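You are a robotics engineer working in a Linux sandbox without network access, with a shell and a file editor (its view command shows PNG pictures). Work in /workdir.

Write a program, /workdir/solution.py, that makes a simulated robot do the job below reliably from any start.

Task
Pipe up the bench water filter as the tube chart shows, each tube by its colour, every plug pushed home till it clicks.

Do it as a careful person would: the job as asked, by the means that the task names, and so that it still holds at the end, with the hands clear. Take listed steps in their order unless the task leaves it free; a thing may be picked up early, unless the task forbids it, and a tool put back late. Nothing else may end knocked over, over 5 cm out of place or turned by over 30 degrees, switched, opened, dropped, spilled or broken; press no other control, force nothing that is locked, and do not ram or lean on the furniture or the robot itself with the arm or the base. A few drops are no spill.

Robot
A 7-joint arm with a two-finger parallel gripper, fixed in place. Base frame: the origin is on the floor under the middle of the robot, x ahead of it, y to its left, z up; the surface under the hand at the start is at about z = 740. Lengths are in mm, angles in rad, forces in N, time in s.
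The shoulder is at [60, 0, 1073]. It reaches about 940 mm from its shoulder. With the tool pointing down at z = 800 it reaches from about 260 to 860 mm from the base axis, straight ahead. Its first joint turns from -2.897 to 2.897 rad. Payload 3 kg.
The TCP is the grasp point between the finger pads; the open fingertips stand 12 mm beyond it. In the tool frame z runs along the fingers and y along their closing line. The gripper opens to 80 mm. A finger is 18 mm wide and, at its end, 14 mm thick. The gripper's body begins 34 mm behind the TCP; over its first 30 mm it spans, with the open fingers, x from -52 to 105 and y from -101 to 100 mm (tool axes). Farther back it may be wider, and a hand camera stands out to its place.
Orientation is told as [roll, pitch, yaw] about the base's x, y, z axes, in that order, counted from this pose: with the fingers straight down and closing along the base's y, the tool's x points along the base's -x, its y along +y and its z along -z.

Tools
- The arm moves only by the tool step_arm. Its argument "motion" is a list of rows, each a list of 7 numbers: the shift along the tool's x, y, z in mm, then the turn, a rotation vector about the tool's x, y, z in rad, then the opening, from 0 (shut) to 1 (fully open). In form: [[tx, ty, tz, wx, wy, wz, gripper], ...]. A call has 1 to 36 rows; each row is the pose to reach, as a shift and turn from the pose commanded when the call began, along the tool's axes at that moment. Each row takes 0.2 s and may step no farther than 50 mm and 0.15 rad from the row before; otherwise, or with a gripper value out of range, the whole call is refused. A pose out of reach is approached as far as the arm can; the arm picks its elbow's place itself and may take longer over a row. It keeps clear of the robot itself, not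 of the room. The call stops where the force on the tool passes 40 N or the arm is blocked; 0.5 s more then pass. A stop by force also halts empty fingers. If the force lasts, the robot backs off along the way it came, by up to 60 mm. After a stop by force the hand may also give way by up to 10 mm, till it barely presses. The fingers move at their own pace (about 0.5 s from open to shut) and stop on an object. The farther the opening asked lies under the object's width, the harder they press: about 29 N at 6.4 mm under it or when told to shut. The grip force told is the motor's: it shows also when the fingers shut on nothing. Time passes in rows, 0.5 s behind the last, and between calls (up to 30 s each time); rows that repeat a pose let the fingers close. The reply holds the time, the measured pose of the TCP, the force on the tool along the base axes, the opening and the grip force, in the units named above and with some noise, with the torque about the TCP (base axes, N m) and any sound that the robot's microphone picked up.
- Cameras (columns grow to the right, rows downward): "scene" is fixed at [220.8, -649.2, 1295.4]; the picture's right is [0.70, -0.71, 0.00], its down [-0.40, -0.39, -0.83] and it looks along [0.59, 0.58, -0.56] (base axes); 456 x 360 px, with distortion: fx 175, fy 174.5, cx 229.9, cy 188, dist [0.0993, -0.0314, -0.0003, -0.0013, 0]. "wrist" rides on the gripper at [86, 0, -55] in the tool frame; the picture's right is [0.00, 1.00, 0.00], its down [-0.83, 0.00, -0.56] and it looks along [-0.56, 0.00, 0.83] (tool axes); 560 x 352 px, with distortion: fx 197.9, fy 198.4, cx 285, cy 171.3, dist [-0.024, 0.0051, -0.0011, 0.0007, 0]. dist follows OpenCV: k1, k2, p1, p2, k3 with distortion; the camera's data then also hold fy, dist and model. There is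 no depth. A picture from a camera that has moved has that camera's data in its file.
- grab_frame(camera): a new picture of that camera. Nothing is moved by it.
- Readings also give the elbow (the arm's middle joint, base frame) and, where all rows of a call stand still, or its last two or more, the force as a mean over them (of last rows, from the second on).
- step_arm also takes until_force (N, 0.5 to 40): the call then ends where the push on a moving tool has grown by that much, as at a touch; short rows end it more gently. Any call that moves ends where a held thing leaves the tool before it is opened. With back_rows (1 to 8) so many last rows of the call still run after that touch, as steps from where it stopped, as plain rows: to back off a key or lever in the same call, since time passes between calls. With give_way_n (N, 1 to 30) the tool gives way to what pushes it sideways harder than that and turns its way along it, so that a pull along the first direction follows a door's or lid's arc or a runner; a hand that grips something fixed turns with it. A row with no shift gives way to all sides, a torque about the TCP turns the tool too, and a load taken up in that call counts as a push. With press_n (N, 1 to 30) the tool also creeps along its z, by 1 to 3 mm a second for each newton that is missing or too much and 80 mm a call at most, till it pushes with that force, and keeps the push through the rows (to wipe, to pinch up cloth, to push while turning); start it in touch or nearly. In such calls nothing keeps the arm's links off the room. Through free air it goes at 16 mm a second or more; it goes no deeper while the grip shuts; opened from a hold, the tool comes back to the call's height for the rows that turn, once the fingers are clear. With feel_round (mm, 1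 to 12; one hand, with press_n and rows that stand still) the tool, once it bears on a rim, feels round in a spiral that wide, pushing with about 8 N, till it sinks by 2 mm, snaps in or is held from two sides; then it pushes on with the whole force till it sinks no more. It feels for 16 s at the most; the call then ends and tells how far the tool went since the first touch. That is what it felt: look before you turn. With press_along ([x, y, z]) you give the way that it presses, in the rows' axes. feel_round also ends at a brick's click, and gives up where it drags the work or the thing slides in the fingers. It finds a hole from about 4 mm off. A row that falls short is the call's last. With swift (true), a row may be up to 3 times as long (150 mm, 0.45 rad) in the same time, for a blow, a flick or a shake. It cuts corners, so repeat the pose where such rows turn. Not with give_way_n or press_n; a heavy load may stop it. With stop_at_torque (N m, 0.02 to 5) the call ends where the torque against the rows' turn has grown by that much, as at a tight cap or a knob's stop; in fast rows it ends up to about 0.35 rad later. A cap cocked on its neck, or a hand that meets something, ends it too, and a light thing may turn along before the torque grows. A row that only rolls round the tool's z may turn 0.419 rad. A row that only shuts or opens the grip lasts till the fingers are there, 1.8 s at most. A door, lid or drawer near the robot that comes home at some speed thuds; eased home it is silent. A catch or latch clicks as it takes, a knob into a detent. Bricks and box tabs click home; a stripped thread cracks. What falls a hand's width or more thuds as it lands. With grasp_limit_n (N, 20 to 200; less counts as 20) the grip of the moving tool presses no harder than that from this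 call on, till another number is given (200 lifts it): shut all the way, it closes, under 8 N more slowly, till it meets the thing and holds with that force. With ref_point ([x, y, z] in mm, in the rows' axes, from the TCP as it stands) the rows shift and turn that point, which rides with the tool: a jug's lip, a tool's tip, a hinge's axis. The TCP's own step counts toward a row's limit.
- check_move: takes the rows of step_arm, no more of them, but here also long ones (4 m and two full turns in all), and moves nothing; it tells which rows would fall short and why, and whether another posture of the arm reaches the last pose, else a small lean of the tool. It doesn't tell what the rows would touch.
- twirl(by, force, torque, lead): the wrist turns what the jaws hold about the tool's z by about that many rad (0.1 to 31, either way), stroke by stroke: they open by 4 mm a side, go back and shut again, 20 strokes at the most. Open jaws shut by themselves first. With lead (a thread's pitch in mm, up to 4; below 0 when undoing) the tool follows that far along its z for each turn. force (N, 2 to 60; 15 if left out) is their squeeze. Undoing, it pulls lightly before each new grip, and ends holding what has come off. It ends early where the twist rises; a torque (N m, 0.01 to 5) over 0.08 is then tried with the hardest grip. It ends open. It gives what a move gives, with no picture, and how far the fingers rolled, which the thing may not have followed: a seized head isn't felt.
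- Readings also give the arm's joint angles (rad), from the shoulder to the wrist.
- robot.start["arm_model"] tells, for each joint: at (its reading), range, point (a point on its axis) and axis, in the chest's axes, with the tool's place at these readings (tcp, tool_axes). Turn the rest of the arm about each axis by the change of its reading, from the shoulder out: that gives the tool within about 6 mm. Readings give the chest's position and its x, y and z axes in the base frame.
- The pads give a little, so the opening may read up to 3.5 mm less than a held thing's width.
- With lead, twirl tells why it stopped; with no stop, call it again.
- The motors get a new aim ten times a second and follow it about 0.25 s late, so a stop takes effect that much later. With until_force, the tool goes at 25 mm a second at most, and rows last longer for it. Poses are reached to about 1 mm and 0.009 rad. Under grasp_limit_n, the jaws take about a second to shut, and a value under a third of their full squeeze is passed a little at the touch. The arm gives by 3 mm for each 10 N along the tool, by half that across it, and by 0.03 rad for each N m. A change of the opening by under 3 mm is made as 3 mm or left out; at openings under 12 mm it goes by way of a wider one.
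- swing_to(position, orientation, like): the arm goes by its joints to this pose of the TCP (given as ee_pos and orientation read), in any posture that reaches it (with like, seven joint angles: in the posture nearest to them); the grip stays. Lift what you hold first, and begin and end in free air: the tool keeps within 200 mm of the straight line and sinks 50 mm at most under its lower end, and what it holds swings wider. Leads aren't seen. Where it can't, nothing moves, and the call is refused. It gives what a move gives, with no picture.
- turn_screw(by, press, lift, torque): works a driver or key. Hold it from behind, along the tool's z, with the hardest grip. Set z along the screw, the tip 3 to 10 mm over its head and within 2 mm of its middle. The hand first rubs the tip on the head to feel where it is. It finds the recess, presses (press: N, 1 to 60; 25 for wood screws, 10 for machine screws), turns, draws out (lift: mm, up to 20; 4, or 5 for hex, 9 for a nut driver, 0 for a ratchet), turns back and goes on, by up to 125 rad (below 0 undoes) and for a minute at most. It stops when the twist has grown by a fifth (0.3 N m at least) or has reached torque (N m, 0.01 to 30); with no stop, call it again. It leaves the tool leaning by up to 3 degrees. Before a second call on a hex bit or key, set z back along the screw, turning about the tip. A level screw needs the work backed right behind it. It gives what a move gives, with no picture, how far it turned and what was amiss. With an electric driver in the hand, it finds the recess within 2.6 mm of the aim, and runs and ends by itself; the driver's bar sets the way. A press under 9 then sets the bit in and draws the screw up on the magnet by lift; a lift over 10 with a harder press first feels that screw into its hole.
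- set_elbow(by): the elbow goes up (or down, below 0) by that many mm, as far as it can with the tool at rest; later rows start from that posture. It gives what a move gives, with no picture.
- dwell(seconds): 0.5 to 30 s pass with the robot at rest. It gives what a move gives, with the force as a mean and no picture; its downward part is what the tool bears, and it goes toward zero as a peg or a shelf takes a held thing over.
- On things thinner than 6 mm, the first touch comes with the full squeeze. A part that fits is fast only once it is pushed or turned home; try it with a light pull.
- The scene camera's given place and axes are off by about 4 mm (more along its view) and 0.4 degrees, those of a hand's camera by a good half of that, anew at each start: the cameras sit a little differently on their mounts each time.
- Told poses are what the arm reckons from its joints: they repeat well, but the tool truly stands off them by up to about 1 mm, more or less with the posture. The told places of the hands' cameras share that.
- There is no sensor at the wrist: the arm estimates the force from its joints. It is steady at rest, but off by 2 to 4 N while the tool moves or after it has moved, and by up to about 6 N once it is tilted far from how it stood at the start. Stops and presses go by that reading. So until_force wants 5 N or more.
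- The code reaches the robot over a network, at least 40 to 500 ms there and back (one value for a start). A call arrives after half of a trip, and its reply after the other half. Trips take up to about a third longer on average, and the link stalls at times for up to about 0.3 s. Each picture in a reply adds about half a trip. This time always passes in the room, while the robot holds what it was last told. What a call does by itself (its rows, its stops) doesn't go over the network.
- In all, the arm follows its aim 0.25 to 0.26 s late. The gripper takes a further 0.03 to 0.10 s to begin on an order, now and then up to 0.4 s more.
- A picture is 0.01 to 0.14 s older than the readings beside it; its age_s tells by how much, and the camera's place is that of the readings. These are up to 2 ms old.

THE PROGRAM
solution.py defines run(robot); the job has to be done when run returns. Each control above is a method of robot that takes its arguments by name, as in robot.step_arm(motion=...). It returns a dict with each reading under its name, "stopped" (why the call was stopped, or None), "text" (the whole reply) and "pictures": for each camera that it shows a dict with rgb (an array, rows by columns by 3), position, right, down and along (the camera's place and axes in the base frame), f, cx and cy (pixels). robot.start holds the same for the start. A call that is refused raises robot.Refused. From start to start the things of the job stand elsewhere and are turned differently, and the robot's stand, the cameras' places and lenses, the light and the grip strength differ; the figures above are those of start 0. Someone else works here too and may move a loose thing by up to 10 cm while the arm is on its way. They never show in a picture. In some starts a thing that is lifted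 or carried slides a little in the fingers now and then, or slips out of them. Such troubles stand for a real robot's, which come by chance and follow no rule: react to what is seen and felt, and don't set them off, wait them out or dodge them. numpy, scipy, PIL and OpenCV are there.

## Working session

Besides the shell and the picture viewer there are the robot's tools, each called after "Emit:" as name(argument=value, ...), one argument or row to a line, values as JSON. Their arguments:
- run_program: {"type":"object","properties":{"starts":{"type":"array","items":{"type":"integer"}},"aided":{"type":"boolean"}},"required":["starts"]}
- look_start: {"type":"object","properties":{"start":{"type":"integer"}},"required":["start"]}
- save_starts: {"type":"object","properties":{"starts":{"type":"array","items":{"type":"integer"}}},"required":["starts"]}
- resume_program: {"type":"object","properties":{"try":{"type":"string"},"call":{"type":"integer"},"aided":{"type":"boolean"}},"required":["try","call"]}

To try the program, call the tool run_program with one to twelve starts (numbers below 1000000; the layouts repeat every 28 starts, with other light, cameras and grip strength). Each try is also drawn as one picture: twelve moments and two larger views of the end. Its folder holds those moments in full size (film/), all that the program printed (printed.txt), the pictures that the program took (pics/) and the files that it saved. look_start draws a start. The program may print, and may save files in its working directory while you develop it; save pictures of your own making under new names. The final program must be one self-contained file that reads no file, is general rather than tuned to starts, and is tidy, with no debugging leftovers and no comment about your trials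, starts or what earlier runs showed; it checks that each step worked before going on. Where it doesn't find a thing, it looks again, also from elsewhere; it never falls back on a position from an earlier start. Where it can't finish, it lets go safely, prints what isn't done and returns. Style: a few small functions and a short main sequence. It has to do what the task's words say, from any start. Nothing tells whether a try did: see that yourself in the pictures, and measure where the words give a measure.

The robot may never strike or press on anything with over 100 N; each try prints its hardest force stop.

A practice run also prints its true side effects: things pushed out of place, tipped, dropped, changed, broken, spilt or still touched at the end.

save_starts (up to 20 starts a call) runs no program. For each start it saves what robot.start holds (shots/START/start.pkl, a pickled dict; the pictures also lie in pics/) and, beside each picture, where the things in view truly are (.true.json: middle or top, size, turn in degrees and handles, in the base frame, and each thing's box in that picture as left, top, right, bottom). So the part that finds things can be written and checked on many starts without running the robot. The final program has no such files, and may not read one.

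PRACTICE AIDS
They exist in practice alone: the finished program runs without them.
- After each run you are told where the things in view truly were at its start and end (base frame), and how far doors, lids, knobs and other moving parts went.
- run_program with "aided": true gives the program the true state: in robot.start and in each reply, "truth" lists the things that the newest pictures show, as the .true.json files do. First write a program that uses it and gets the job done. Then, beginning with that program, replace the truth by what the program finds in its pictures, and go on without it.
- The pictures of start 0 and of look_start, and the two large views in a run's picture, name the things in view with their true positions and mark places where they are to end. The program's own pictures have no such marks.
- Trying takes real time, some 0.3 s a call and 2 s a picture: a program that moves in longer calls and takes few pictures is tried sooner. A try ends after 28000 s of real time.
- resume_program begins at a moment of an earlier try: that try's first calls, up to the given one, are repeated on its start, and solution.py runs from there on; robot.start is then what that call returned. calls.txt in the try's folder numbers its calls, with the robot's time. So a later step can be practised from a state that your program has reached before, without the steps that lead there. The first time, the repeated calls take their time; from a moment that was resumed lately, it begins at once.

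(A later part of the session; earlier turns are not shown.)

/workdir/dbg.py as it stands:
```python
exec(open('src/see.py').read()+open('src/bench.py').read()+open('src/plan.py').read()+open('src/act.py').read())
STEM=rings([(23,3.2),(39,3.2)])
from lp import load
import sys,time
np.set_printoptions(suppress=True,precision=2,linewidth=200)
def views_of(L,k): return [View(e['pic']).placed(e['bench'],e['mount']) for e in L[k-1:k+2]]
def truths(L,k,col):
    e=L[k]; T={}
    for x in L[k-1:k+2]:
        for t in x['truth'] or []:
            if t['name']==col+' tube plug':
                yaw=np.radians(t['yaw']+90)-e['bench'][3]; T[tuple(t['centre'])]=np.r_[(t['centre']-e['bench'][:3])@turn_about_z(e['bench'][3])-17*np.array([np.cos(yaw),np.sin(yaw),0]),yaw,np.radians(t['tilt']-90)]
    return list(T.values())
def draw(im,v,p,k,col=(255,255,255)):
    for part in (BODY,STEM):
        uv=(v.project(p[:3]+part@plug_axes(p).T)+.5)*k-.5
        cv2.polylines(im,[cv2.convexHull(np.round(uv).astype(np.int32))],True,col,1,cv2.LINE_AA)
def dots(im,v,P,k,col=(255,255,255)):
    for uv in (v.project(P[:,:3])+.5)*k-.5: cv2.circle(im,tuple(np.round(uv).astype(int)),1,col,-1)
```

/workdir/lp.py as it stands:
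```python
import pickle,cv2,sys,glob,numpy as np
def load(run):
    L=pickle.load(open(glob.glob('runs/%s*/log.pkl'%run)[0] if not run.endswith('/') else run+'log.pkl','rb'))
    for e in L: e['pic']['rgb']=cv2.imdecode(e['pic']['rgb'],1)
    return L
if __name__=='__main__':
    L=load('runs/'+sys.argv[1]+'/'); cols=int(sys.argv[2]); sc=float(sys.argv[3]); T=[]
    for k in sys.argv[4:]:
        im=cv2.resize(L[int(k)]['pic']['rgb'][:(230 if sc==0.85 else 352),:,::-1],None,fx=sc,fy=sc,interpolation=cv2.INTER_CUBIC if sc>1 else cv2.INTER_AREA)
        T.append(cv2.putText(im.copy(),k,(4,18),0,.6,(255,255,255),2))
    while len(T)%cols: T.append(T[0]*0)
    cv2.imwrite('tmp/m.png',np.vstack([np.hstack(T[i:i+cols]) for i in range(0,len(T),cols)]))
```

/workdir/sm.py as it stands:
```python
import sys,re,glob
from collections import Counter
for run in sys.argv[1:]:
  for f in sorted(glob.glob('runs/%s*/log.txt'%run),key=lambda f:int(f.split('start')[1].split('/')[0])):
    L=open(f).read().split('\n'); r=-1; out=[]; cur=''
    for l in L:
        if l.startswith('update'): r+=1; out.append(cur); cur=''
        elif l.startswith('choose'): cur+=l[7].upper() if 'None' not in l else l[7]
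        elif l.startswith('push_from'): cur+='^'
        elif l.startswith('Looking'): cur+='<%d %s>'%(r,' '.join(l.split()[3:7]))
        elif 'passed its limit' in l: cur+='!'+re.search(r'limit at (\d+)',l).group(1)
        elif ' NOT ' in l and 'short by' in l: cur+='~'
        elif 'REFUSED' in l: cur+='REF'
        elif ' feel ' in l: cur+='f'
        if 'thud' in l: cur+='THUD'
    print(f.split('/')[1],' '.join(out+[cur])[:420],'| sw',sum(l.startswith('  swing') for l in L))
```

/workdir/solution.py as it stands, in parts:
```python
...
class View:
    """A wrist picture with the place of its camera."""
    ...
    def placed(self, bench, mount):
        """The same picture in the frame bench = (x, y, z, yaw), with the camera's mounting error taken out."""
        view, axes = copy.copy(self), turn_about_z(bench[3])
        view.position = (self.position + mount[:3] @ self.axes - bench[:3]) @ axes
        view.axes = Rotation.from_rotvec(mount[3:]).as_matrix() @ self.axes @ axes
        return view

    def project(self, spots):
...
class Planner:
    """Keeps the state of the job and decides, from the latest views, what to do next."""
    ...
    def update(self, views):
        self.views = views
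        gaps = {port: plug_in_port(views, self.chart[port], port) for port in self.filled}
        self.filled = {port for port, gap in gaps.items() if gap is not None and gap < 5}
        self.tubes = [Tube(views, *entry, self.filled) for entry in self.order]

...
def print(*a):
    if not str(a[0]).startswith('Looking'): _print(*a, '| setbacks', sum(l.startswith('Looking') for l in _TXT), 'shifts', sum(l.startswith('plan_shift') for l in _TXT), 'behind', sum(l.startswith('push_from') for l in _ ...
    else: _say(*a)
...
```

View /workdir/tmp/m.png

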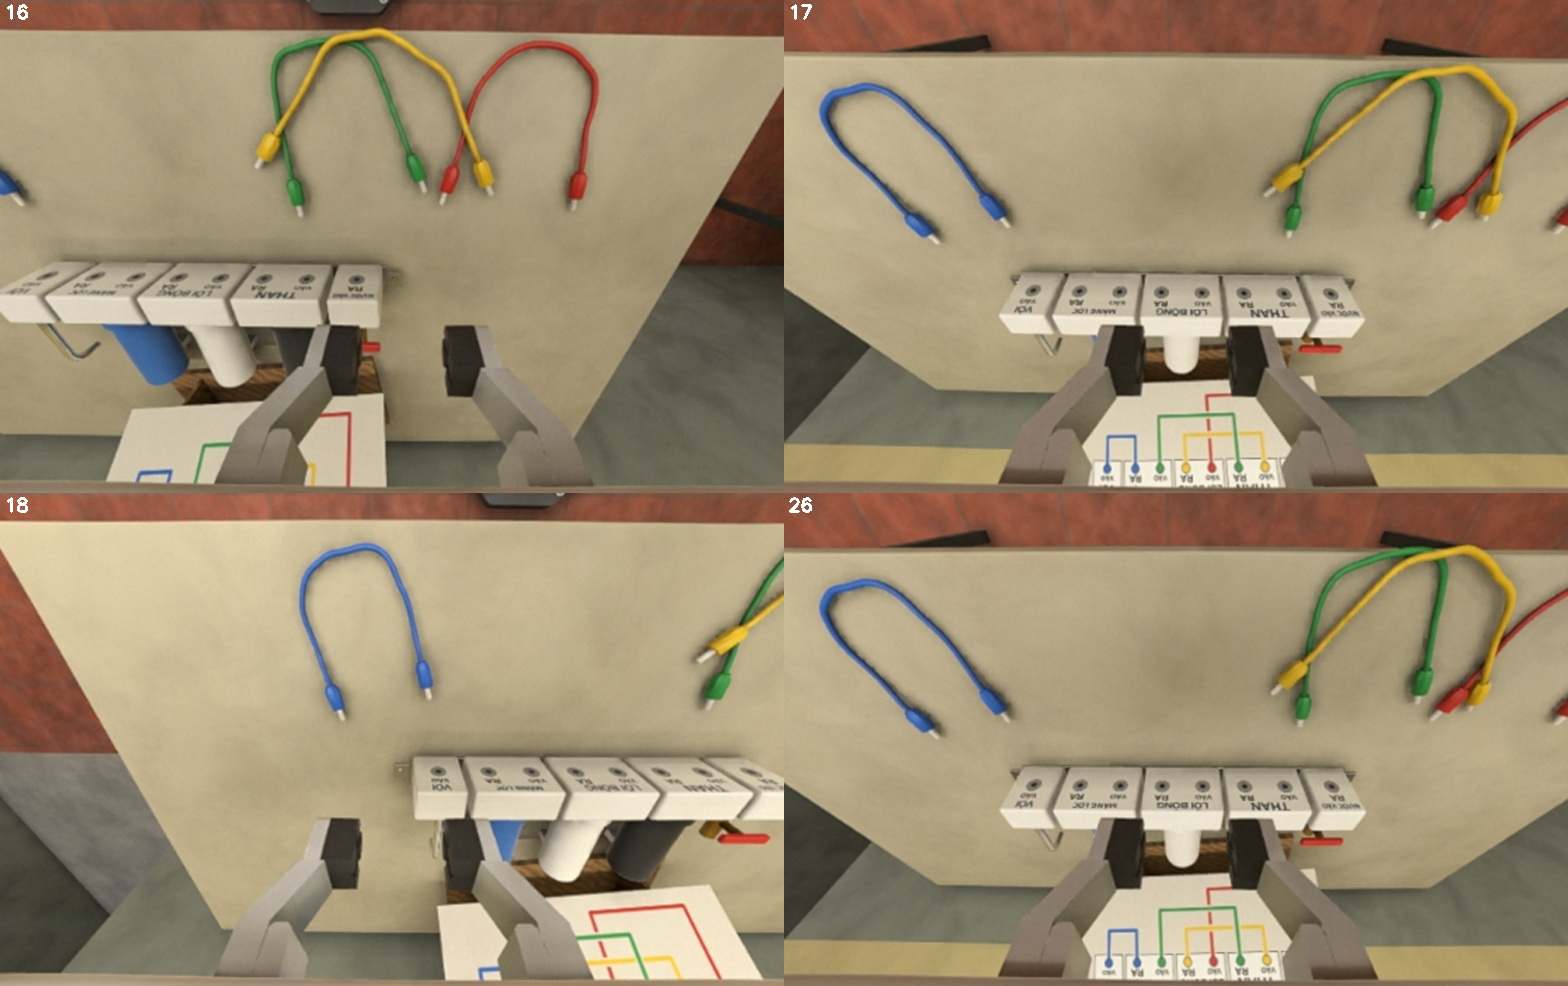

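```bash
cd /workdir && cat t15.py | head -40; cat > t18.py <<'E'
import sys,numpy as np,cv2
from lp import load
import solution as S
L=load('runs/'+sys.argv[1]+'/'); k=int(sys.argv[2]); colour=sys.argv[3]
views=[S.View(L[i]['pic']).placed(L[i]['bench'],L[i]['mount']) for i in (k-1,k,k+1)]
import re
chart=[{'r':'red','g':'green','y':'yellow','b':'blue'}[c] for c in re.search(r'learn_chart (\w+)',open('runs/%s/log.txt'%sys.argv[1]).read()).group(1)]
P=S.Planner(chart,L[k]['bench']); P.update(views)
t=[t for t in P.tubes if t.colour==colour][0]
print(t.path.round(1)[::2])
T=[]
for v in views:
    im=cv2.resize(v.rgb[:230,:,::-1],None,fx=3,fy=3,interpolation=cv2.INTER_CUBIC).copy()
    for p in v.project(t.path[:,:3]): cv2.circle(im,tuple(int(a) for a in (p+0.5)*3),2,(255,255,255),-1)
    T.append(im)
cv2.imwrite('tmp/m.png',np.vstack(T[:2]))
E
python t18.py 034_start35 17 green
```

```text
exec(open('dbg.py').read())
ch=[n for c in 'rygrygbb' for n in HUES if n[0]==c]
for run,k,f in (('032_start25',24,[2,5]),('022_start19',8,[]),('032_start18',8,[]),('022_start16',8,[]),('022_start19',42,[1,2,3,4,5]),('032_start25',36,[2,5]),('032_start25',42,[2,5])):
    L=load('runs/%s/'%run); P=Planner(ch,L[k]['bench']); P.filled=set(f); t0=time.time()
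    P.update(views_of(L,k)); t=next(t for t in P.tubes if t.free); t,plug=P.choose(t)
    r=P.plan_shift(t); print(run,k,t.colour,[q[:2].round() for q in t.plugs],'hold',r[0].round(),[p[0] for p in np.round([q[0] for q in r[2]])[:,None]][1::3])
[[-147.3  262.9   10.     0.4]
 [-162.   256.6   10.     0.4]
 [-176.7  250.4    6.     0.4]
 [-191.7  244.7    4.     0.4]
 [-206.4  238.4    4.     0.4]
 [-221.1  232.1    4.     0.4]
 [-235.3  225.     4.     0.6]
 [-245.4  212.7    4.     1. ]
 [-248.   196.9    4.     1.4]
 [-249.9  181.     4.     1.5]
 [-247.1  165.3    4.     1.8]
 [-243.6  149.7    4.     1.8]
 [-237.2  135.1    4.     2.1]
 [-223.5  127.1    4.     2.7]
 [-207.7  124.3    4.     3. ]
 [-191.7  124.4    4.     3.2]
 [-175.8  123.5    4.     3. ]
 [-159.9  124.9    4.     3.3]
 [-144.1  127.     6.     3.3]
 [-128.1  127.8    8.     3.2]]
```

View /workdir/tmp/m.png

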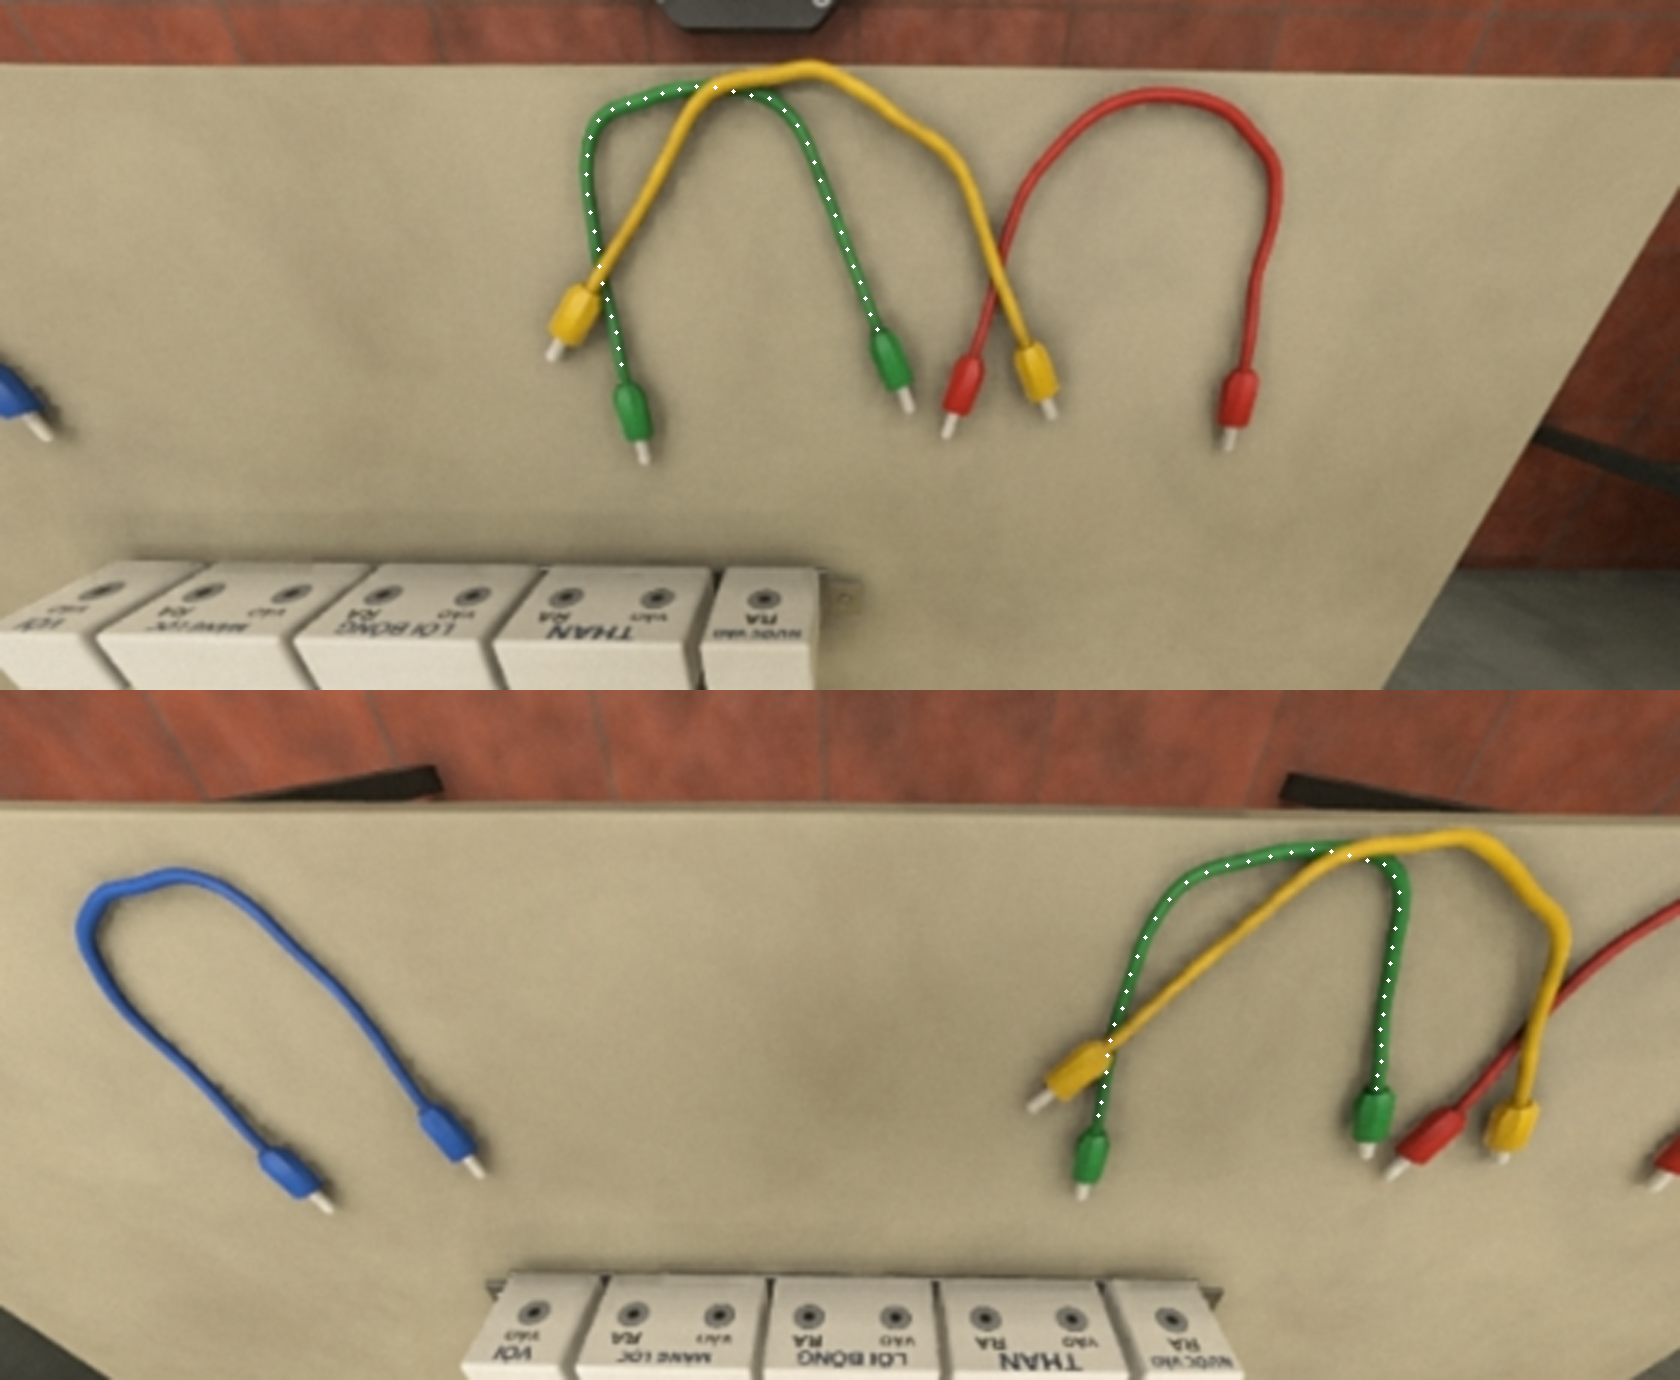

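Emit:
run_program(
  starts=[100,101,102,103,104,105,106,107,108,109,110,111],
  aided=false,
)

```text
start 100: the program ran to its end; ended at 623 s after 264 calls; force stops 1, the hardest at 52 N; side effects: none; picture: runs/035_start100/film.png
truly, at the start (base frame, mm): red tube middle [290.0, 341.0, 744.0]; red tube plug middle [312.0, 449.0, 748.0], turned -42.0 degrees; red tube plug middle [394.0, 375.0, 748.0], turned -42.0 degrees; yellow tube middle [541.0, 147.0, 746.0]; yellow tube plug middle [497.0, 244.0, 748.0], turned -7.0 degrees; yellow tube plug middle [597.0, 238.0, 748.0], turned -1.0 degrees; green tube middle [561.0, 130.0, 744.0]; green tube plug middle [565.0, 240.0, 748.0], turned -32.0 degrees; green tube plug middle [657.0, 180.0, 748.0], turned -32.0 degrees; blue tube middle [737.0, 17.0, 744.0]; blue tube plug middle [731.0, 127.0, 748.0], turned -27.0 degrees; blue tube plug middle [829.0, 77.0, 748.0], turned -27.0 degrees
truly, at the end (base frame, mm): red tube middle [473.0, 350.0, 772.0]; red tube plug middle [474.0, 474.0, 780.0], turned -45.0 degrees; red tube plug middle [597.0, 352.0, 780.0], turned -45.0 degrees; yellow tube middle [513.0, 308.0, 770.0]; yellow tube plug middle [519.0, 430.0, 780.0], turned -45.0 degrees; yellow tube plug middle [635.0, 314.0, 780.0], turned -45.0 degrees; green tube middle [553.0, 270.0, 768.0]; green tube plug middle [557.0, 392.0, 780.0], turned -44.0 degrees; green tube plug middle [674.0, 274.0, 780.0], turned -45.0 degrees; blue tube middle [668.0, 146.0, 770.0]; blue tube plug middle [713.0, 236.0, 780.0], turned -45.0 degrees; blue tube plug middle [757.0, 191.0, 780.0], turned -44.0 degrees
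All eight plugs have clicked home. | setbacks 1 shifts 2 behind 0

start 101: the program ran to its end; ended at 686 s after 307 calls; force stops 0; side effects: none; picture: runs/035_start101/film.png
truly, at the start (base frame, mm): red tube middle [285.0, 467.0, 744.0]; yellow tube middle [454.0, 224.0, 746.0]; yellow tube plug middle [500.0, 317.0, 748.0], turned -57.0 degrees; yellow tube plug middle [554.0, 252.0, 748.0], turned -44.0 degrees; green tube middle [456.0, 288.0, 744.0]; green tube plug middle [481.0, 393.0, 748.0], turned -45.0 degrees; green tube plug middle [562.0, 319.0, 748.0], turned -44.0 degrees; blue tube middle [676.0, 40.0, 744.0]; blue tube plug middle [665.0, 148.0, 748.0], turned -24.0 degrees; blue tube plug middle [765.0, 103.0, 748.0], turned -24.0 degrees
truly, at the end (base frame, mm): red tube middle [438.0, 386.0, 772.0]; red tube plug middle [439.0, 510.0, 780.0], turned -45.0 degrees; red tube plug middle [561.0, 388.0, 780.0], turned -45.0 degrees; yellow tube middle [478.0, 344.0, 770.0]; yellow tube plug middle [484.0, 465.0, 780.0], turned -44.0 degrees; yellow tube plug middle [600.0, 349.0, 780.0], turned -45.0 degrees; green tube middle [517.0, 305.0, 767.0]; green tube plug middle [522.0, 427.0, 780.0], turned -45.0 degrees; green tube plug middle [639.0, 310.0, 780.0], turned -46.0 degrees; blue tube middle [633.0, 182.0, 769.0]; blue tube plug middle [677.0, 272.0, 780.0], turned -45.0 degrees; blue tube plug middle [722.0, 227.0, 780.0], turned -44.0 degrees
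All eight plugs have clicked home. | setbacks 0 shifts 5 behind 0

start 102: the program ran to its end; ended at 539 s after 280 calls; force stops 0; side effects: none; picture: runs/035_start102/film.png
truly, at the start (base frame, mm): red tube middle [278.0, 336.0, 744.0]; red tube plug middle [294.0, 444.0, 748.0], turned -39.0 degrees; red tube plug middle [380.0, 375.0, 748.0], turned -39.0 degrees; yellow tube middle [305.0, 221.0, 745.0]; yellow tube plug middle [276.0, 330.0, 749.0], turned -15.0 degrees; yellow tube plug middle [399.0, 288.0, 748.0], turned -26.0 degrees; green tube middle [418.0, 148.0, 744.0]; green tube plug middle [436.0, 256.0, 748.0], turned -40.0 degrees; green tube plug middle [521.0, 186.0, 748.0], turned -40.0 degrees; blue tube middle [558.0, 2.0, 744.0]; blue tube plug middle [557.0, 112.0, 748.0], turned -30.0 degrees; blue tube plug middle [652.0, 57.0, 748.0], turned -30.0 degrees
truly, at the end (base frame, mm): red tube middle [332.0, 350.0, 772.0]; red tube plug middle [333.0, 474.0, 780.0], turned -45.0 degrees; red tube plug middle [455.0, 352.0, 780.0], turned -45.0 degrees; yellow tube middle [372.0, 309.0, 770.0]; yellow tube plug middle [378.0, 430.0, 780.0], turned -45.0 degrees; yellow tube plug middle [493.0, 314.0, 780.0], turned -46.0 degrees; green tube middle [411.0, 270.0, 768.0]; green tube plug middle [416.0, 392.0, 780.0], turned -44.0 degrees; green tube plug middle [533.0, 274.0, 780.0], turned -45.0 degrees; blue tube middle [526.0, 147.0, 768.0]; blue tube plug middle [571.0, 236.0, 780.0], turned -45.0 degrees; blue tube plug middle [616.0, 192.0, 780.0], turned -45.0 degrees
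All eight plugs have clicked home. | setbacks 0 shifts 3 behind 0

start 103: the program ran to its end; ended at 551 s after 254 calls; force stops 0; side effects: none; picture: runs/035_start103/film.png
truly, at the start (base frame, mm): red tube middle [293.0, 224.0, 743.0]; red tube plug middle [266.0, 330.0, 748.0], turned -16.0 degrees; red tube plug middle [373.0, 298.0, 748.0], turned -17.0 degrees; yellow tube middle [322.0, 362.0, 745.0]; yellow tube plug middle [385.0, 447.0, 748.0], turned -65.0 degrees; yellow tube plug middle [431.0, 347.0, 748.0], turned -65.0 degrees; green tube middle [477.0, 126.0, 744.0]; green tube plug middle [477.0, 235.0, 748.0], turned -31.0 degrees; green tube plug middle [572.0, 179.0, 748.0], turned -30.0 degrees; blue tube middle [563.0, 29.0, 744.0]; blue tube plug middle [604.0, 131.0, 748.0], turned -52.0 degrees; blue tube plug middle [671.0, 44.0, 748.0], turned -52.0 degrees
truly, at the end (base frame, mm): red tube middle [403.0, 350.0, 773.0]; red tube plug middle [404.0, 474.0, 780.0], turned -45.0 degrees; red tube plug middle [526.0, 352.0, 780.0], turned -45.0 degrees; yellow tube middle [441.0, 312.0, 771.0]; yellow tube plug middle [448.0, 430.0, 780.0], turned -45.0 degrees; yellow tube plug middle [564.0, 314.0, 780.0], turned -46.0 degrees; green tube middle [482.0, 270.0, 767.0]; green tube plug middle [487.0, 391.0, 780.0], turned -44.0 degrees; green tube plug middle [604.0, 274.0, 780.0], turned -45.0 degrees; blue tube middle [597.0, 147.0, 770.0]; blue tube plug middle [642.0, 236.0, 780.0], turned -45.0 degrees; blue tube plug middle [687.0, 191.0, 780.0], turned -45.0 degrees
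All eight plugs have clicked home. | setbacks 0 shifts 2 behind 0

start 104: the program ran to its end; ended at 657 s after 308 calls; force stops 0; side effects: none; picture: runs/035_start104/film.png
truly, at the start (base frame, mm): red tube middle [243.0, 393.0, 744.0]; red tube plug middle [313.0, 477.0, 748.0], turned -70.0 degrees; red tube plug middle [350.0, 374.0, 748.0], turned -70.0 degrees; yellow tube middle [410.0, 157.0, 746.0]; yellow tube plug middle [481.0, 227.0, 748.0], turned -76.0 degrees; yellow tube plug middle [510.0, 166.0, 748.0], turned -55.0 degrees; green tube middle [404.0, 176.0, 744.0]; green tube plug middle [414.0, 286.0, 748.0], turned -36.0 degrees; green tube plug middle [510.0, 217.0, 748.0], turned -40.0 degrees; blue tube middle [597.0, 28.0, 744.0]; blue tube plug middle [671.0, 109.0, 748.0], turned -72.0 degrees; blue tube plug middle [704.0, 5.0, 748.0], turned -72.0 degrees
truly, at the end (base frame, mm): red tube middle [438.0, 315.0, 773.0]; red tube plug middle [439.0, 439.0, 780.0], turned -45.0 degrees; red tube plug middle [561.0, 317.0, 780.0], turned -45.0 degrees; yellow tube middle [478.0, 273.0, 770.0]; yellow tube plug middle [484.0, 394.0, 780.0], turned -45.0 degrees; yellow tube plug middle [600.0, 279.0, 780.0], turned -45.0 degrees; green tube middle [517.0, 235.0, 767.0]; green tube plug middle [522.0, 356.0, 780.0], turned -45.0 degrees; green tube plug middle [639.0, 239.0, 780.0], turned -45.0 degrees; blue tube middle [632.0, 112.0, 769.0]; blue tube plug middle [677.0, 201.0, 780.0], turned -45.0 degrees; blue tube plug middle [722.0, 156.0, 780.0], turned -45.0 degrees
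All eight plugs have clicked home. | setbacks 0 shifts 5 behind 0

start 105: the program ran to its end; ended at 665 s after 295 calls; force stops 0; side effects: none; picture: runs/035_start105/film.png
truly, at the start (base frame, mm): red tube middle [392.0, 60.0, 745.0]; red tube plug middle [471.0, 142.0, 748.0], turned -72.0 degrees; red tube plug middle [495.0, 24.0, 749.0], turned -78.0 degrees; yellow tube middle [498.0, 26.0, 744.0]; yellow tube plug middle [591.0, 81.0, 748.0], turned -91.0 degrees; yellow tube plug middle [595.0, -30.0, 748.0], turned -91.0 degrees; green tube middle [457.0, -107.0, 744.0]; green tube plug middle [560.0, -69.0, 748.0], turned -100.0 degrees; green tube plug middle [541.0, -177.0, 748.0], turned -100.0 degrees; blue tube middle [462.0, -374.0, 744.0]; blue tube plug middle [515.0, -278.0, 748.0], turned -59.0 degrees; blue tube plug middle [571.0, -373.0, 748.0], turned -59.0 degrees
truly, at the end (base frame, mm): red tube middle [532.0, 63.0, 771.0]; red tube plug middle [621.0, 150.0, 780.0], turned -90.0 degrees; red tube plug middle [621.0, -23.0, 780.0], turned -91.0 degrees; yellow tube middle [531.0, 5.0, 769.0]; yellow tube plug middle [621.0, 87.0, 780.0], turned -90.0 degrees; yellow tube plug middle [621.0, -77.0, 780.0], turned -91.0 degrees; green tube middle [532.0, -50.0, 767.0]; green tube plug middle [621.0, 33.0, 780.0], turned -90.0 degrees; green tube plug middle [621.0, -133.0, 780.0], turned -91.0 degrees; blue tube middle [526.0, -218.0, 769.0]; blue tube plug middle [621.0, -187.0, 780.0], turned -90.0 degrees; blue tube plug middle [621.0, -250.0, 780.0], turned -90.0 degrees
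All eight plugs have clicked home. | setbacks 1 shifts 3 behind 0

start 106: the program ran to its end; ended at 627 s after 289 calls; force stops 0; side effects: none; picture: runs/035_start106/film.png
truly, at the start (base frame, mm): red tube middle [362.0, 129.0, 745.0]; red tube plug middle [480.0, 166.0, 748.0], turned -100.0 degrees; red tube plug middle [410.0, 18.0, 749.0], turned -127.0 degrees; yellow tube middle [414.0, 21.0, 744.0]; yellow tube plug middle [480.0, 111.0, 748.0], turned -67.0 degrees; yellow tube plug middle [526.0, -7.0, 748.0], turned -76.0 degrees; green tube middle [409.0, -118.0, 744.0]; green tube plug middle [502.0, -60.0, 748.0], turned -89.0 degrees; green tube plug middle [505.0, -170.0, 748.0], turned -89.0 degrees; blue tube middle [514.0, -358.0, 744.0]; blue tube plug middle [589.0, -278.0, 748.0], turned -74.0 degrees; blue tube plug middle [620.0, -384.0, 748.0], turned -73.0 degrees
truly, at the end (base frame, mm): red tube middle [532.0, 63.0, 773.0]; red tube plug middle [621.0, 150.0, 780.0], turned -90.0 degrees; red tube plug middle [621.0, -23.0, 780.0], turned -90.0 degrees; yellow tube middle [531.0, 4.0, 770.0]; yellow tube plug middle [621.0, 87.0, 780.0], turned -90.0 degrees; yellow tube plug middle [621.0, -77.0, 780.0], turned -90.0 degrees; green tube middle [532.0, -50.0, 768.0]; green tube plug middle [621.0, 33.0, 780.0], turned -90.0 degrees; green tube plug middle [621.0, -133.0, 780.0], turned -90.0 degrees; blue tube middle [526.0, -218.0, 769.0]; blue tube plug middle [621.0, -187.0, 780.0], turned -91.0 degrees; blue tube plug middle [621.0, -250.0, 780.0], turned -90.0 degrees
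All eight plugs have clicked home. | setbacks 1 shifts 4 behind 0

start 107: the program ran to its end; ended at 564 s after 281 calls; force stops 0; side effects: none; picture: runs/035_start107/film.png
truly, at the start (base frame, mm): red tube middle [301.0, 447.0, 744.0]; red tube plug middle [304.0, 556.0, 748.0], turned -32.0 degrees; red tube plug middle [397.0, 498.0, 748.0], turned -32.0 degrees; yellow tube middle [400.0, 320.0, 744.0]; yellow tube plug middle [428.0, 426.0, 748.0], turned -46.0 degrees; yellow tube plug middle [505.0, 347.0, 748.0], turned -45.0 degrees; green tube middle [520.0, 199.0, 744.0]; green tube plug middle [548.0, 305.0, 748.0], turned -45.0 degrees; blue tube middle [671.0, 54.0, 744.0]
truly, at the end (base frame, mm): red tube middle [438.0, 386.0, 773.0]; red tube plug middle [439.0, 510.0, 780.0], turned -45.0 degrees; red tube plug middle [561.0, 388.0, 780.0], turned -45.0 degrees; yellow tube middle [478.0, 344.0, 770.0]; yellow tube plug middle [484.0, 465.0, 780.0], turned -44.0 degrees; yellow tube plug middle [599.0, 349.0, 780.0], turned -46.0 degrees; green tube middle [517.0, 305.0, 767.0]; green tube plug middle [522.0, 427.0, 780.0], turned -44.0 degrees; green tube plug middle [639.0, 310.0, 780.0], turned -45.0 degrees; blue tube middle [632.0, 183.0, 769.0]; blue tube plug middle [677.0, 272.0, 780.0], turned -45.0 degrees; blue tube plug middle [722.0, 227.0, 780.0], turned -45.0 degrees
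All eight plugs have clicked home. | setbacks 0 shifts 3 behind 1

start 108: the program ran to its end; ended at 572 s after 302 calls; force stops 0; side effects: none; picture: runs/035_start108/film.png
truly, at the start (base frame, mm): red tube middle [254.0, 529.0, 744.0]; red tube plug middle [363.0, 518.0, 748.0], turned -66.0 degrees; yellow tube middle [391.0, 376.0, 744.0]; yellow tube plug middle [420.0, 481.0, 748.0], turned -46.0 degrees; yellow tube plug middle [497.0, 403.0, 748.0], turned -46.0 degrees; green tube middle [468.0, 269.0, 744.0]; green tube plug middle [513.0, 368.0, 748.0], turned -55.0 degrees; green tube plug middle [577.0, 278.0, 748.0], turned -55.0 degrees; blue tube middle [624.0, 195.0, 744.0]; blue tube plug middle [677.0, 292.0, 748.0], turned -59.0 degrees; blue tube plug middle [734.0, 198.0, 748.0], turned -59.0 degrees
truly, at the end (base frame, mm): red tube middle [438.0, 456.0, 772.0]; red tube plug middle [439.0, 580.0, 780.0], turned -45.0 degrees; red tube plug middle [561.0, 458.0, 780.0], turned -45.0 degrees; yellow tube middle [478.0, 415.0, 770.0]; yellow tube plug middle [484.0, 536.0, 780.0], turned -45.0 degrees; yellow tube plug middle [600.0, 420.0, 780.0], turned -45.0 degrees; green tube middle [517.0, 376.0, 768.0]; green tube plug middle [522.0, 498.0, 780.0], turned -45.0 degrees; green tube plug middle [639.0, 380.0, 780.0], turned -45.0 degrees; blue tube middle [633.0, 253.0, 769.0]; blue tube plug middle [677.0, 342.0, 780.0], turned -45.0 degrees; blue tube plug middle [722.0, 297.0, 780.0], turned -44.0 degrees
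All eight plugs have clicked home. | setbacks 2 shifts 3 behind 0

start 109: the program ran to its end; ended at 655 s after 293 calls; force stops 0; side effects: none; picture: runs/035_start109/film.png
truly, at the start (base frame, mm): red tube middle [240.0, 266.0, 744.0]; red tube plug middle [305.0, 354.0, 748.0], turned -6.0 degrees; yellow tube middle [371.0, 137.0, 744.0]; yellow tube plug middle [404.0, 240.0, 748.0], turned -46.0 degrees; yellow tube plug middle [467.0, 175.0, 748.0], turned -37.0 degrees; green tube middle [412.0, 164.0, 746.0]; green tube plug middle [515.0, 224.0, 748.0], turned -89.0 degrees; green tube plug middle [495.0, 81.0, 749.0], turned -105.0 degrees; blue tube middle [569.0, 21.0, 744.0]; blue tube plug middle [647.0, 98.0, 748.0], turned -76.0 degrees; blue tube plug middle [675.0, -9.0, 748.0], turned -76.0 degrees
truly, at the end (base frame, mm): red tube middle [367.0, 315.0, 773.0]; red tube plug middle [368.0, 439.0, 780.0], turned -45.0 degrees; red tube plug middle [491.0, 317.0, 780.0], turned -45.0 degrees; yellow tube middle [407.0, 273.0, 770.0]; yellow tube plug middle [413.0, 394.0, 780.0], turned -45.0 degrees; yellow tube plug middle [529.0, 279.0, 780.0], turned -45.0 degrees; green tube middle [446.0, 235.0, 768.0]; green tube plug middle [451.0, 356.0, 780.0], turned -45.0 degrees; green tube plug middle [568.0, 239.0, 780.0], turned -45.0 degrees; blue tube middle [561.0, 112.0, 769.0]; blue tube plug middle [607.0, 201.0, 780.0], turned -46.0 degrees; blue tube plug middle [651.0, 156.0, 780.0], turned -45.0 degrees
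All eight plugs have clicked home. | setbacks 0 shifts 4 behind 0

start 110: the program ran to its end; ended at 606 s after 258 calls; force stops 0; side effects: none; picture: runs/035_start110/film.png
truly, at the start (base frame, mm): red tube middle [249.0, 402.0, 744.0]; red tube plug middle [311.0, 491.0, 748.0], turned -65.0 degrees; red tube plug middle [357.0, 391.0, 748.0], turned -65.0 degrees; yellow tube middle [401.0, 291.0, 746.0]; yellow tube plug middle [434.0, 393.0, 748.0], turned -48.0 degrees; yellow tube plug middle [503.0, 323.0, 749.0], turned -42.0 degrees; green tube middle [463.0, 297.0, 744.0]; green tube plug middle [497.0, 402.0, 748.0], turned -48.0 degrees; green tube plug middle [570.0, 320.0, 748.0], turned -48.0 degrees; blue tube middle [562.0, 166.0, 744.0]; blue tube plug middle [624.0, 256.0, 748.0], turned -65.0 degrees; blue tube plug middle [671.0, 156.0, 748.0], turned -65.0 degrees
truly, at the end (base frame, mm): red tube middle [367.0, 456.0, 773.0]; red tube plug middle [368.0, 580.0, 780.0], turned -45.0 degrees; red tube plug middle [491.0, 458.0, 780.0], turned -45.0 degrees; yellow tube middle [407.0, 415.0, 770.0]; yellow tube plug middle [413.0, 536.0, 780.0], turned -45.0 degrees; yellow tube plug middle [529.0, 420.0, 780.0], turned -45.0 degrees; green tube middle [447.0, 376.0, 767.0]; green tube plug middle [451.0, 498.0, 780.0], turned -44.0 degrees; green tube plug middle [568.0, 380.0, 780.0], turned -45.0 degrees; blue tube middle [562.0, 253.0, 770.0]; blue tube plug middle [607.0, 342.0, 780.0], turned -45.0 degrees; blue tube plug middle [651.0, 298.0, 780.0], turned -45.0 degrees
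All eight plugs have clicked home. | setbacks 0 shifts 2 behind 1

start 111: the program ran to its end; ended at 593 s after 292 calls; force stops 0; side effects: none; picture: runs/035_start111/film.png
truly, at the start (base frame, mm): red tube middle [227.0, 418.0, 744.0]; red tube plug middle [261.0, 522.0, 748.0], turned -48.0 degrees; red tube plug middle [334.0, 440.0, 748.0], turned -48.0 degrees; yellow tube middle [382.0, 373.0, 744.0]; yellow tube plug middle [408.0, 480.0, 748.0], turned -44.0 degrees; yellow tube plug middle [487.0, 404.0, 748.0], turned -44.0 degrees; green tube middle [349.0, 318.0, 746.0]; green tube plug middle [422.0, 397.0, 749.0], turned -73.0 degrees; green tube plug middle [455.0, 298.0, 748.0], turned -71.0 degrees; blue tube middle [584.0, 172.0, 744.0]; blue tube plug middle [586.0, 282.0, 748.0], turned -31.0 degrees; blue tube plug middle [680.0, 224.0, 748.0], turned -31.0 degrees
truly, at the end (base frame, mm): red tube middle [402.0, 421.0, 772.0]; red tube plug middle [404.0, 545.0, 780.0], turned -45.0 degrees; red tube plug middle [526.0, 423.0, 780.0], turned -45.0 degrees; yellow tube middle [442.0, 379.0, 770.0]; yellow tube plug middle [448.0, 501.0, 780.0], turned -45.0 degrees; yellow tube plug middle [564.0, 385.0, 780.0], turned -46.0 degrees; green tube middle [482.0, 341.0, 767.0]; green tube plug middle [486.0, 462.0, 780.0], turned -45.0 degrees; green tube plug middle [603.0, 345.0, 780.0], turned -46.0 degrees; blue tube middle [597.0, 218.0, 768.0]; blue tube plug middle [642.0, 307.0, 780.0], turned -46.0 degrees; blue tube plug middle [687.0, 262.0, 780.0], turned -45.0 degrees
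All eight plugs have clicked home. | setbacks 0 shifts 4 behind 0
```

```bash
cd /workdir && python sm.py 035; for d in runs/035_start*; do echo -n "$(grep -c snap $d/log.txt)/$(grep -c thud $d/log.txt) "; done; echo; grep -n -B4 -A6 "passed\|force on the tool pass\|40 N" runs/035_start100/log.txt | cut -c1-210 | head -40
```

```text
035_start100  r y Gf G Y Y!52<5 fingers did not get> Y R R B Bf  | sw 6
035_start101  r r y y g G Gf Y Y Rf R Bf B  | sw 7
035_start102 ~ y Gf~ G Y y Yf r R~~ R Bf B  | sw 15
035_start103  r y Gf G Yf Y R Rf Bf B  | sw 11
035_start104  r y y g g G G Y Y R R Bf B  | sw 11
035_start105  r y G G Y Yf Rf R B B<9 plug slipped out or> b B  | sw 15
035_start106  r<0 fingers did not get> r y G G Y Yf Rf R b Bf B  | sw 14
035_start107  r y Gf Gf Yf Y^ Rf R b Bf B  | sw 7
035_start108  r y G G Y<4 plug slipped out or> Y Y R R<8 plug has slid in> R b Bf B  | sw 4
035_start109  r g Gf G y Y Yf Rf R b Bf B  | sw 10
035_start110  r y G Gf Y Y^ Rf R B Bf  | sw 7
035_start111  r b g y G Gf Y Y R R B B  | sw 9
8/0 8/0 8/0 8/0 8/0 8/0 8/0 8/0 8/0 8/0 8/0 8/0 
131-  #134 pic 31
132-fit_plug    ([-139.56  127.9     9.14    0.99    0.  ], 0.016)
133-  #136 t324 to [-136.3  132.9   19.1] at [-133.8  133.2   18.6] F [-0.2  0.6 -0.2] w 33.0 0.0 {'until_force': 6}    
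134-  #137 t326 to [-136.3  132.9   15.1] at [-133.9  133.    14.6] F [0.  0.4 1.3] w 33.0 0.1 {'until_force': 6}    
135:  #138 t327 to [-136.3  132.9   15.1] at [-135.7  134.8   14.8] F [-0.4 -0.4  1.9] w 26.9 0.0  stopped in row 1: the force on the tool passed its limit at 52 N (the readi   
136-SETBACK in pick the fingers did not get a clean hold
137-Looking again: the fingers did not get a clean hold
138-  #140 t334 to [-136.7  134.8  115. ] at [-137.   134.9  114.4] F [-0.  -0.3 -1.6] w 29.8 0.1 {'until_force': 8}    
139-  #142 pic 32
140-  #144 pic 33
141-  #146 pic 34
```

View /workdir/runs/035_start100/film.png

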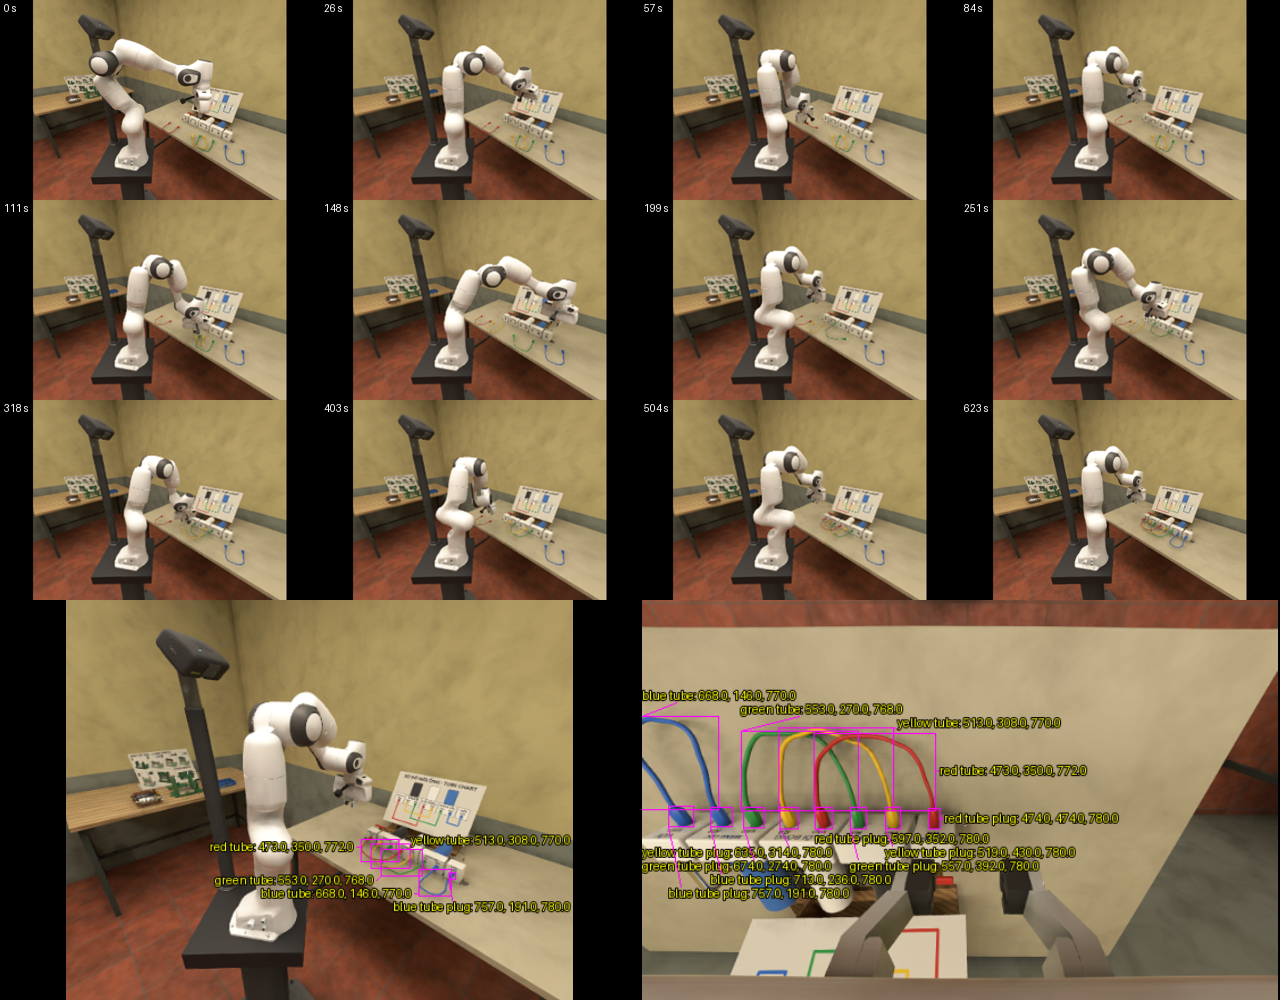

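```bash
cd /workdir && grep -h -H "passed its limit" runs/0[2-3]*/log.txt | cut -c1-190; sed -n 120,136p runs/035_start100/log.txt | cut -c1-200; grep -n "^13[5-9]\|^ *13[5-9]" runs/035_start100/calls.txt | cut -c1-420
```

```text
runs/022_start19/log.txt:  #115 t249 to [-123.6  -72.6   15. ] at [-123.3  -73.2   14.7] F [0.8 0.5 1.1] w 15.5 29.5  stopped in row 1: the force on the tool passed its limit at 40 N (the re
runs/022_start19/log.txt:  #507 t1030 to [-166.9   99.6   13.5] at [-167.9   99.3   13.1] F [0.5 0.1 0.1] w 5.2 30.4  stopped in row 1: the force on the tool passed its limit at 40 N (the re
runs/028_start19/log.txt:  #71 t577 to [-196.1   96.8   14. ] at [-197.4   98.3   12.9] F [ 2.8 -0.8  1.1] w 25.5 0.0  stopped in row 2: the force on the tool passed its limit at 58 N (the r
runs/032_start25/log.txt:  #697 t1506 to [-200.6 -215.9   13.5] at [-198.9 -215.    12. ] F [-0.4 -1.5  0.6] w 5.0 30.7  stopped in row 1: the force on the tool passed its limit at 40 N (the
runs/033_start25/log.txt:  #356 t740 to [-197.3 -201.5   13.5] at [-197.9 -200.3   12.2] F [0.9 0.6 0.2] w 6.2 0.3  stopped in row 1: the force on the tool passed its limit at 40 N (the read
runs/035_start100/log.txt:  #138 t327 to [-136.3  132.9   15.1] at [-135.7  134.8   14.8] F [-0.4 -0.4  1.9] w 26.9 0.0  stopped in row 1: the force on the tool passed its limit at 52 N (the
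  #121 t291 to [-22.7 -27.   47.3] at [-23.7 -27.3  47.5] F [-5.7  1.  -1.4] w 15.0 40.8 {'until_force': 8}    
  #122 t296  press to [-22.7 -27.   47.3] at [-16.8 -27.1  47.9] F [-28.4   2.    1.1] w 15.0 41.4  snap
  #123 t297  press to [ -9.7 -27.1  47.9] at [-16.9 -27.2  47.8] F [-3.9 -1.2 -6.4] w 15.0 41.3  
push_home ok
  #124 t299 to [-17.9 -27.2  49.4] at [-15.9 -27.   50.2] F [ 0.5 -1.3 -0.3] w 30.1 0.0     
  #125 t303 to [-17.9 -27.2 115. ] at [-16.9 -26.6 116.1] F [ 0.3 -0.1 -1.4] w 30.1 0.1 {'until_force': 8}    
  #127 pic 28
  #129 pic 29
  #131 pic 30
update filled [2, 4, 5] pic 29 y (-139,128,9,1.0) | r (-127,312,8,-0.2) (-119,451,8,0.0) | b (-87,-232,9,0.3) (-54,-337,9,0.3)
choose yellow([-139.1   128.08    9.24    1.      0.  ])
  #134 pic 31
fit_plug    ([-139.56  127.9     9.14    0.99    0.  ], 0.016)
  #136 t324 to [-136.3  132.9   19.1] at [-133.8  133.2   18.6] F [-0.2  0.6 -0.2] w 33.0 0.0 {'until_force': 6}    
  #137 t326 to [-136.3  132.9   15.1] at [-133.9  133.    14.6] F [0.  0.4 1.3] w 33.0 0.1 {'until_force': 6}    
  #138 t327 to [-136.3  132.9   15.1] at [-135.7  134.8   14.8] F [-0.4 -0.4  1.9] w 26.9 0.0  stopped in row 1: the force on the tool passed its limit at 52 N (the readi   
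SETBACK in pick the fingers did not get a clean hold
135:135 321.7 s step_arm
136:136 324.1 s step_arm
137:137 325.9 s step_arm
138:138 327.1 s step_arm
139:139 328.6 s step_arm
```

```bash
cd /workdir && cp solution.py tmp/sol_035.py && cat > solution.py <<'E'
import numpy as np
def show(o):
    print(round(o['t'],1), o['ee_pos'], np.round(o['orientation'],3), np.round(o['joint angles'],3), o['ft_force'], o['width'], o.get('stopped'))
def run(robot):
    show(robot.start)
    o=robot.dwell(seconds=1); show(o)
    o=robot.step_arm(motion=[[0,0,0,0,0,0,0]]*4); show(o); print(o['text'][:600])
    o=robot.step_arm(motion=[[0,0,0,0,0,0,0]]*4); show(o)
E
```

```text
(no output)
```

Emit:
resume_program(
  try="035_start100",
  call=137,
)

```text
start 100: the program ran to its end; ended at 331 s after 3 calls; force stops 1, the hardest at 53 N; side effects: filter yellow tube a is still touched; picture: runs/036_start100/film.png
truly, at the start (base frame, mm): red tube middle [290.0, 341.0, 744.0]; red tube plug middle [312.0, 449.0, 748.0], turned -42.0 degrees; red tube plug middle [394.0, 375.0, 748.0], turned -42.0 degrees; yellow tube middle [541.0, 147.0, 746.0]; yellow tube plug middle [497.0, 244.0, 748.0], turned -7.0 degrees; yellow tube plug middle [597.0, 238.0, 748.0], turned -1.0 degrees; green tube middle [561.0, 130.0, 744.0]; green tube plug middle [565.0, 240.0, 748.0], turned -32.0 degrees; green tube plug middle [657.0, 180.0, 748.0], turned -32.0 degrees; blue tube middle [737.0, 17.0, 744.0]; blue tube plug middle [731.0, 127.0, 748.0], turned -27.0 degrees; blue tube plug middle [829.0, 77.0, 748.0], turned -27.0 degrees
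truly, at the end (base frame, mm): red tube middle [205.0, 472.0, 744.0]; red tube plug middle [228.0, 584.0, 748.0], turned -44.0 degrees; yellow tube middle [513.0, 248.0, 757.0]; yellow tube plug middle [428.0, 346.0, 749.0], turned 11.0 degrees; green tube middle [553.0, 270.0, 768.0]; green tube plug middle [557.0, 392.0, 780.0], turned -45.0 degrees; blue tube middle [737.0, 17.0, 744.0]; blue tube plug middle [731.0, 127.0, 748.0], turned -27.0 degrees; blue tube plug middle [829.0, 77.0, 748.0], turned -27.0 degrees; tube chart middle [794.0, 576.0, 903.0], turned -42.0 degrees
325.9 [431.4, 337.5, 754.8] [-0.014 -0.265  1.787] [ 0.367  0.548  0.36   2.395  0.45   0.11  -1.566] [-0.3, 0.3, 1.3] 33.0 None
327.8 [431.4, 337.5, 754.8] [-0.012 -0.265  1.787] [ 0.367  0.548  0.36   2.395  0.45   0.11  -1.566] [0.1, 0.5, 0.9] 33.0 None
329.1 [428.7, 337.3, 754.7] [-0.003 -0.264  1.787] [ 0.37   0.545  0.358  2.396  0.449  0.12  -1.562] [0.3, -2.2, 1.0] 26.9 stopped in row 1: the force on the tool passed its limit at 53 N (the readings are from after the stop); the commanded pose is now the measured one
t: 329.1
ee_pos: [428.7, 337.3, 754.7]
orientation: [-0.003, -0.264, 1.787]
ft_force: [0.3, -2.2, 1.0]
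mean force: [-2.66, -1.08, 4.58]
torque: [0.33, 0.05, -0.02]
width: 26.9
grip_force: 0.0
joint angles: [0.37, 0.545, 0.358, 2.396, 0.449, 0.12, -1.562]
elbow: [263.9, 110.0, 1303.1]
joints allow a turn about the tool's z of: [4.189, -3.316]
chest position: [0.0, 0.0, 1073.0]
chest axes: [[1.0, 0.0, 0.0001], [0.0, 1.0, 0.0], [-0.0001, 0.0, 1.0]]
stops so far: 1, the hardest at 53 N
stopped in row 1: the force on the tool passed its limit at 53 N (the readings are from after the stop); the comm
331.0 [428.9, 337.3, 754.7] [-0.005 -0.264  1.787] [ 0.368  0.545  0.358  2.396  0.449  0.12  -1.562] [0.3, -2.1, 0.8] 15.7 None
```

```bash
cd /workdir && cat > solution.py <<'E'
import numpy as np
def show(o):
    print(round(o['t'],1), o['ee_pos'], np.round(o['orientation'],3), o['ft_force'], o['width'], o.get('stopped'))
def run(robot):
    show(robot.start)
    o=robot.step_arm(motion=[[0.26,0,-0.97,0,0,0,33/80]]*2); show(o)
    o=robot.step_arm(motion=[[0,0,0,0,0,0,0]]*4); show(o)
E
```

```text
(no output)
```

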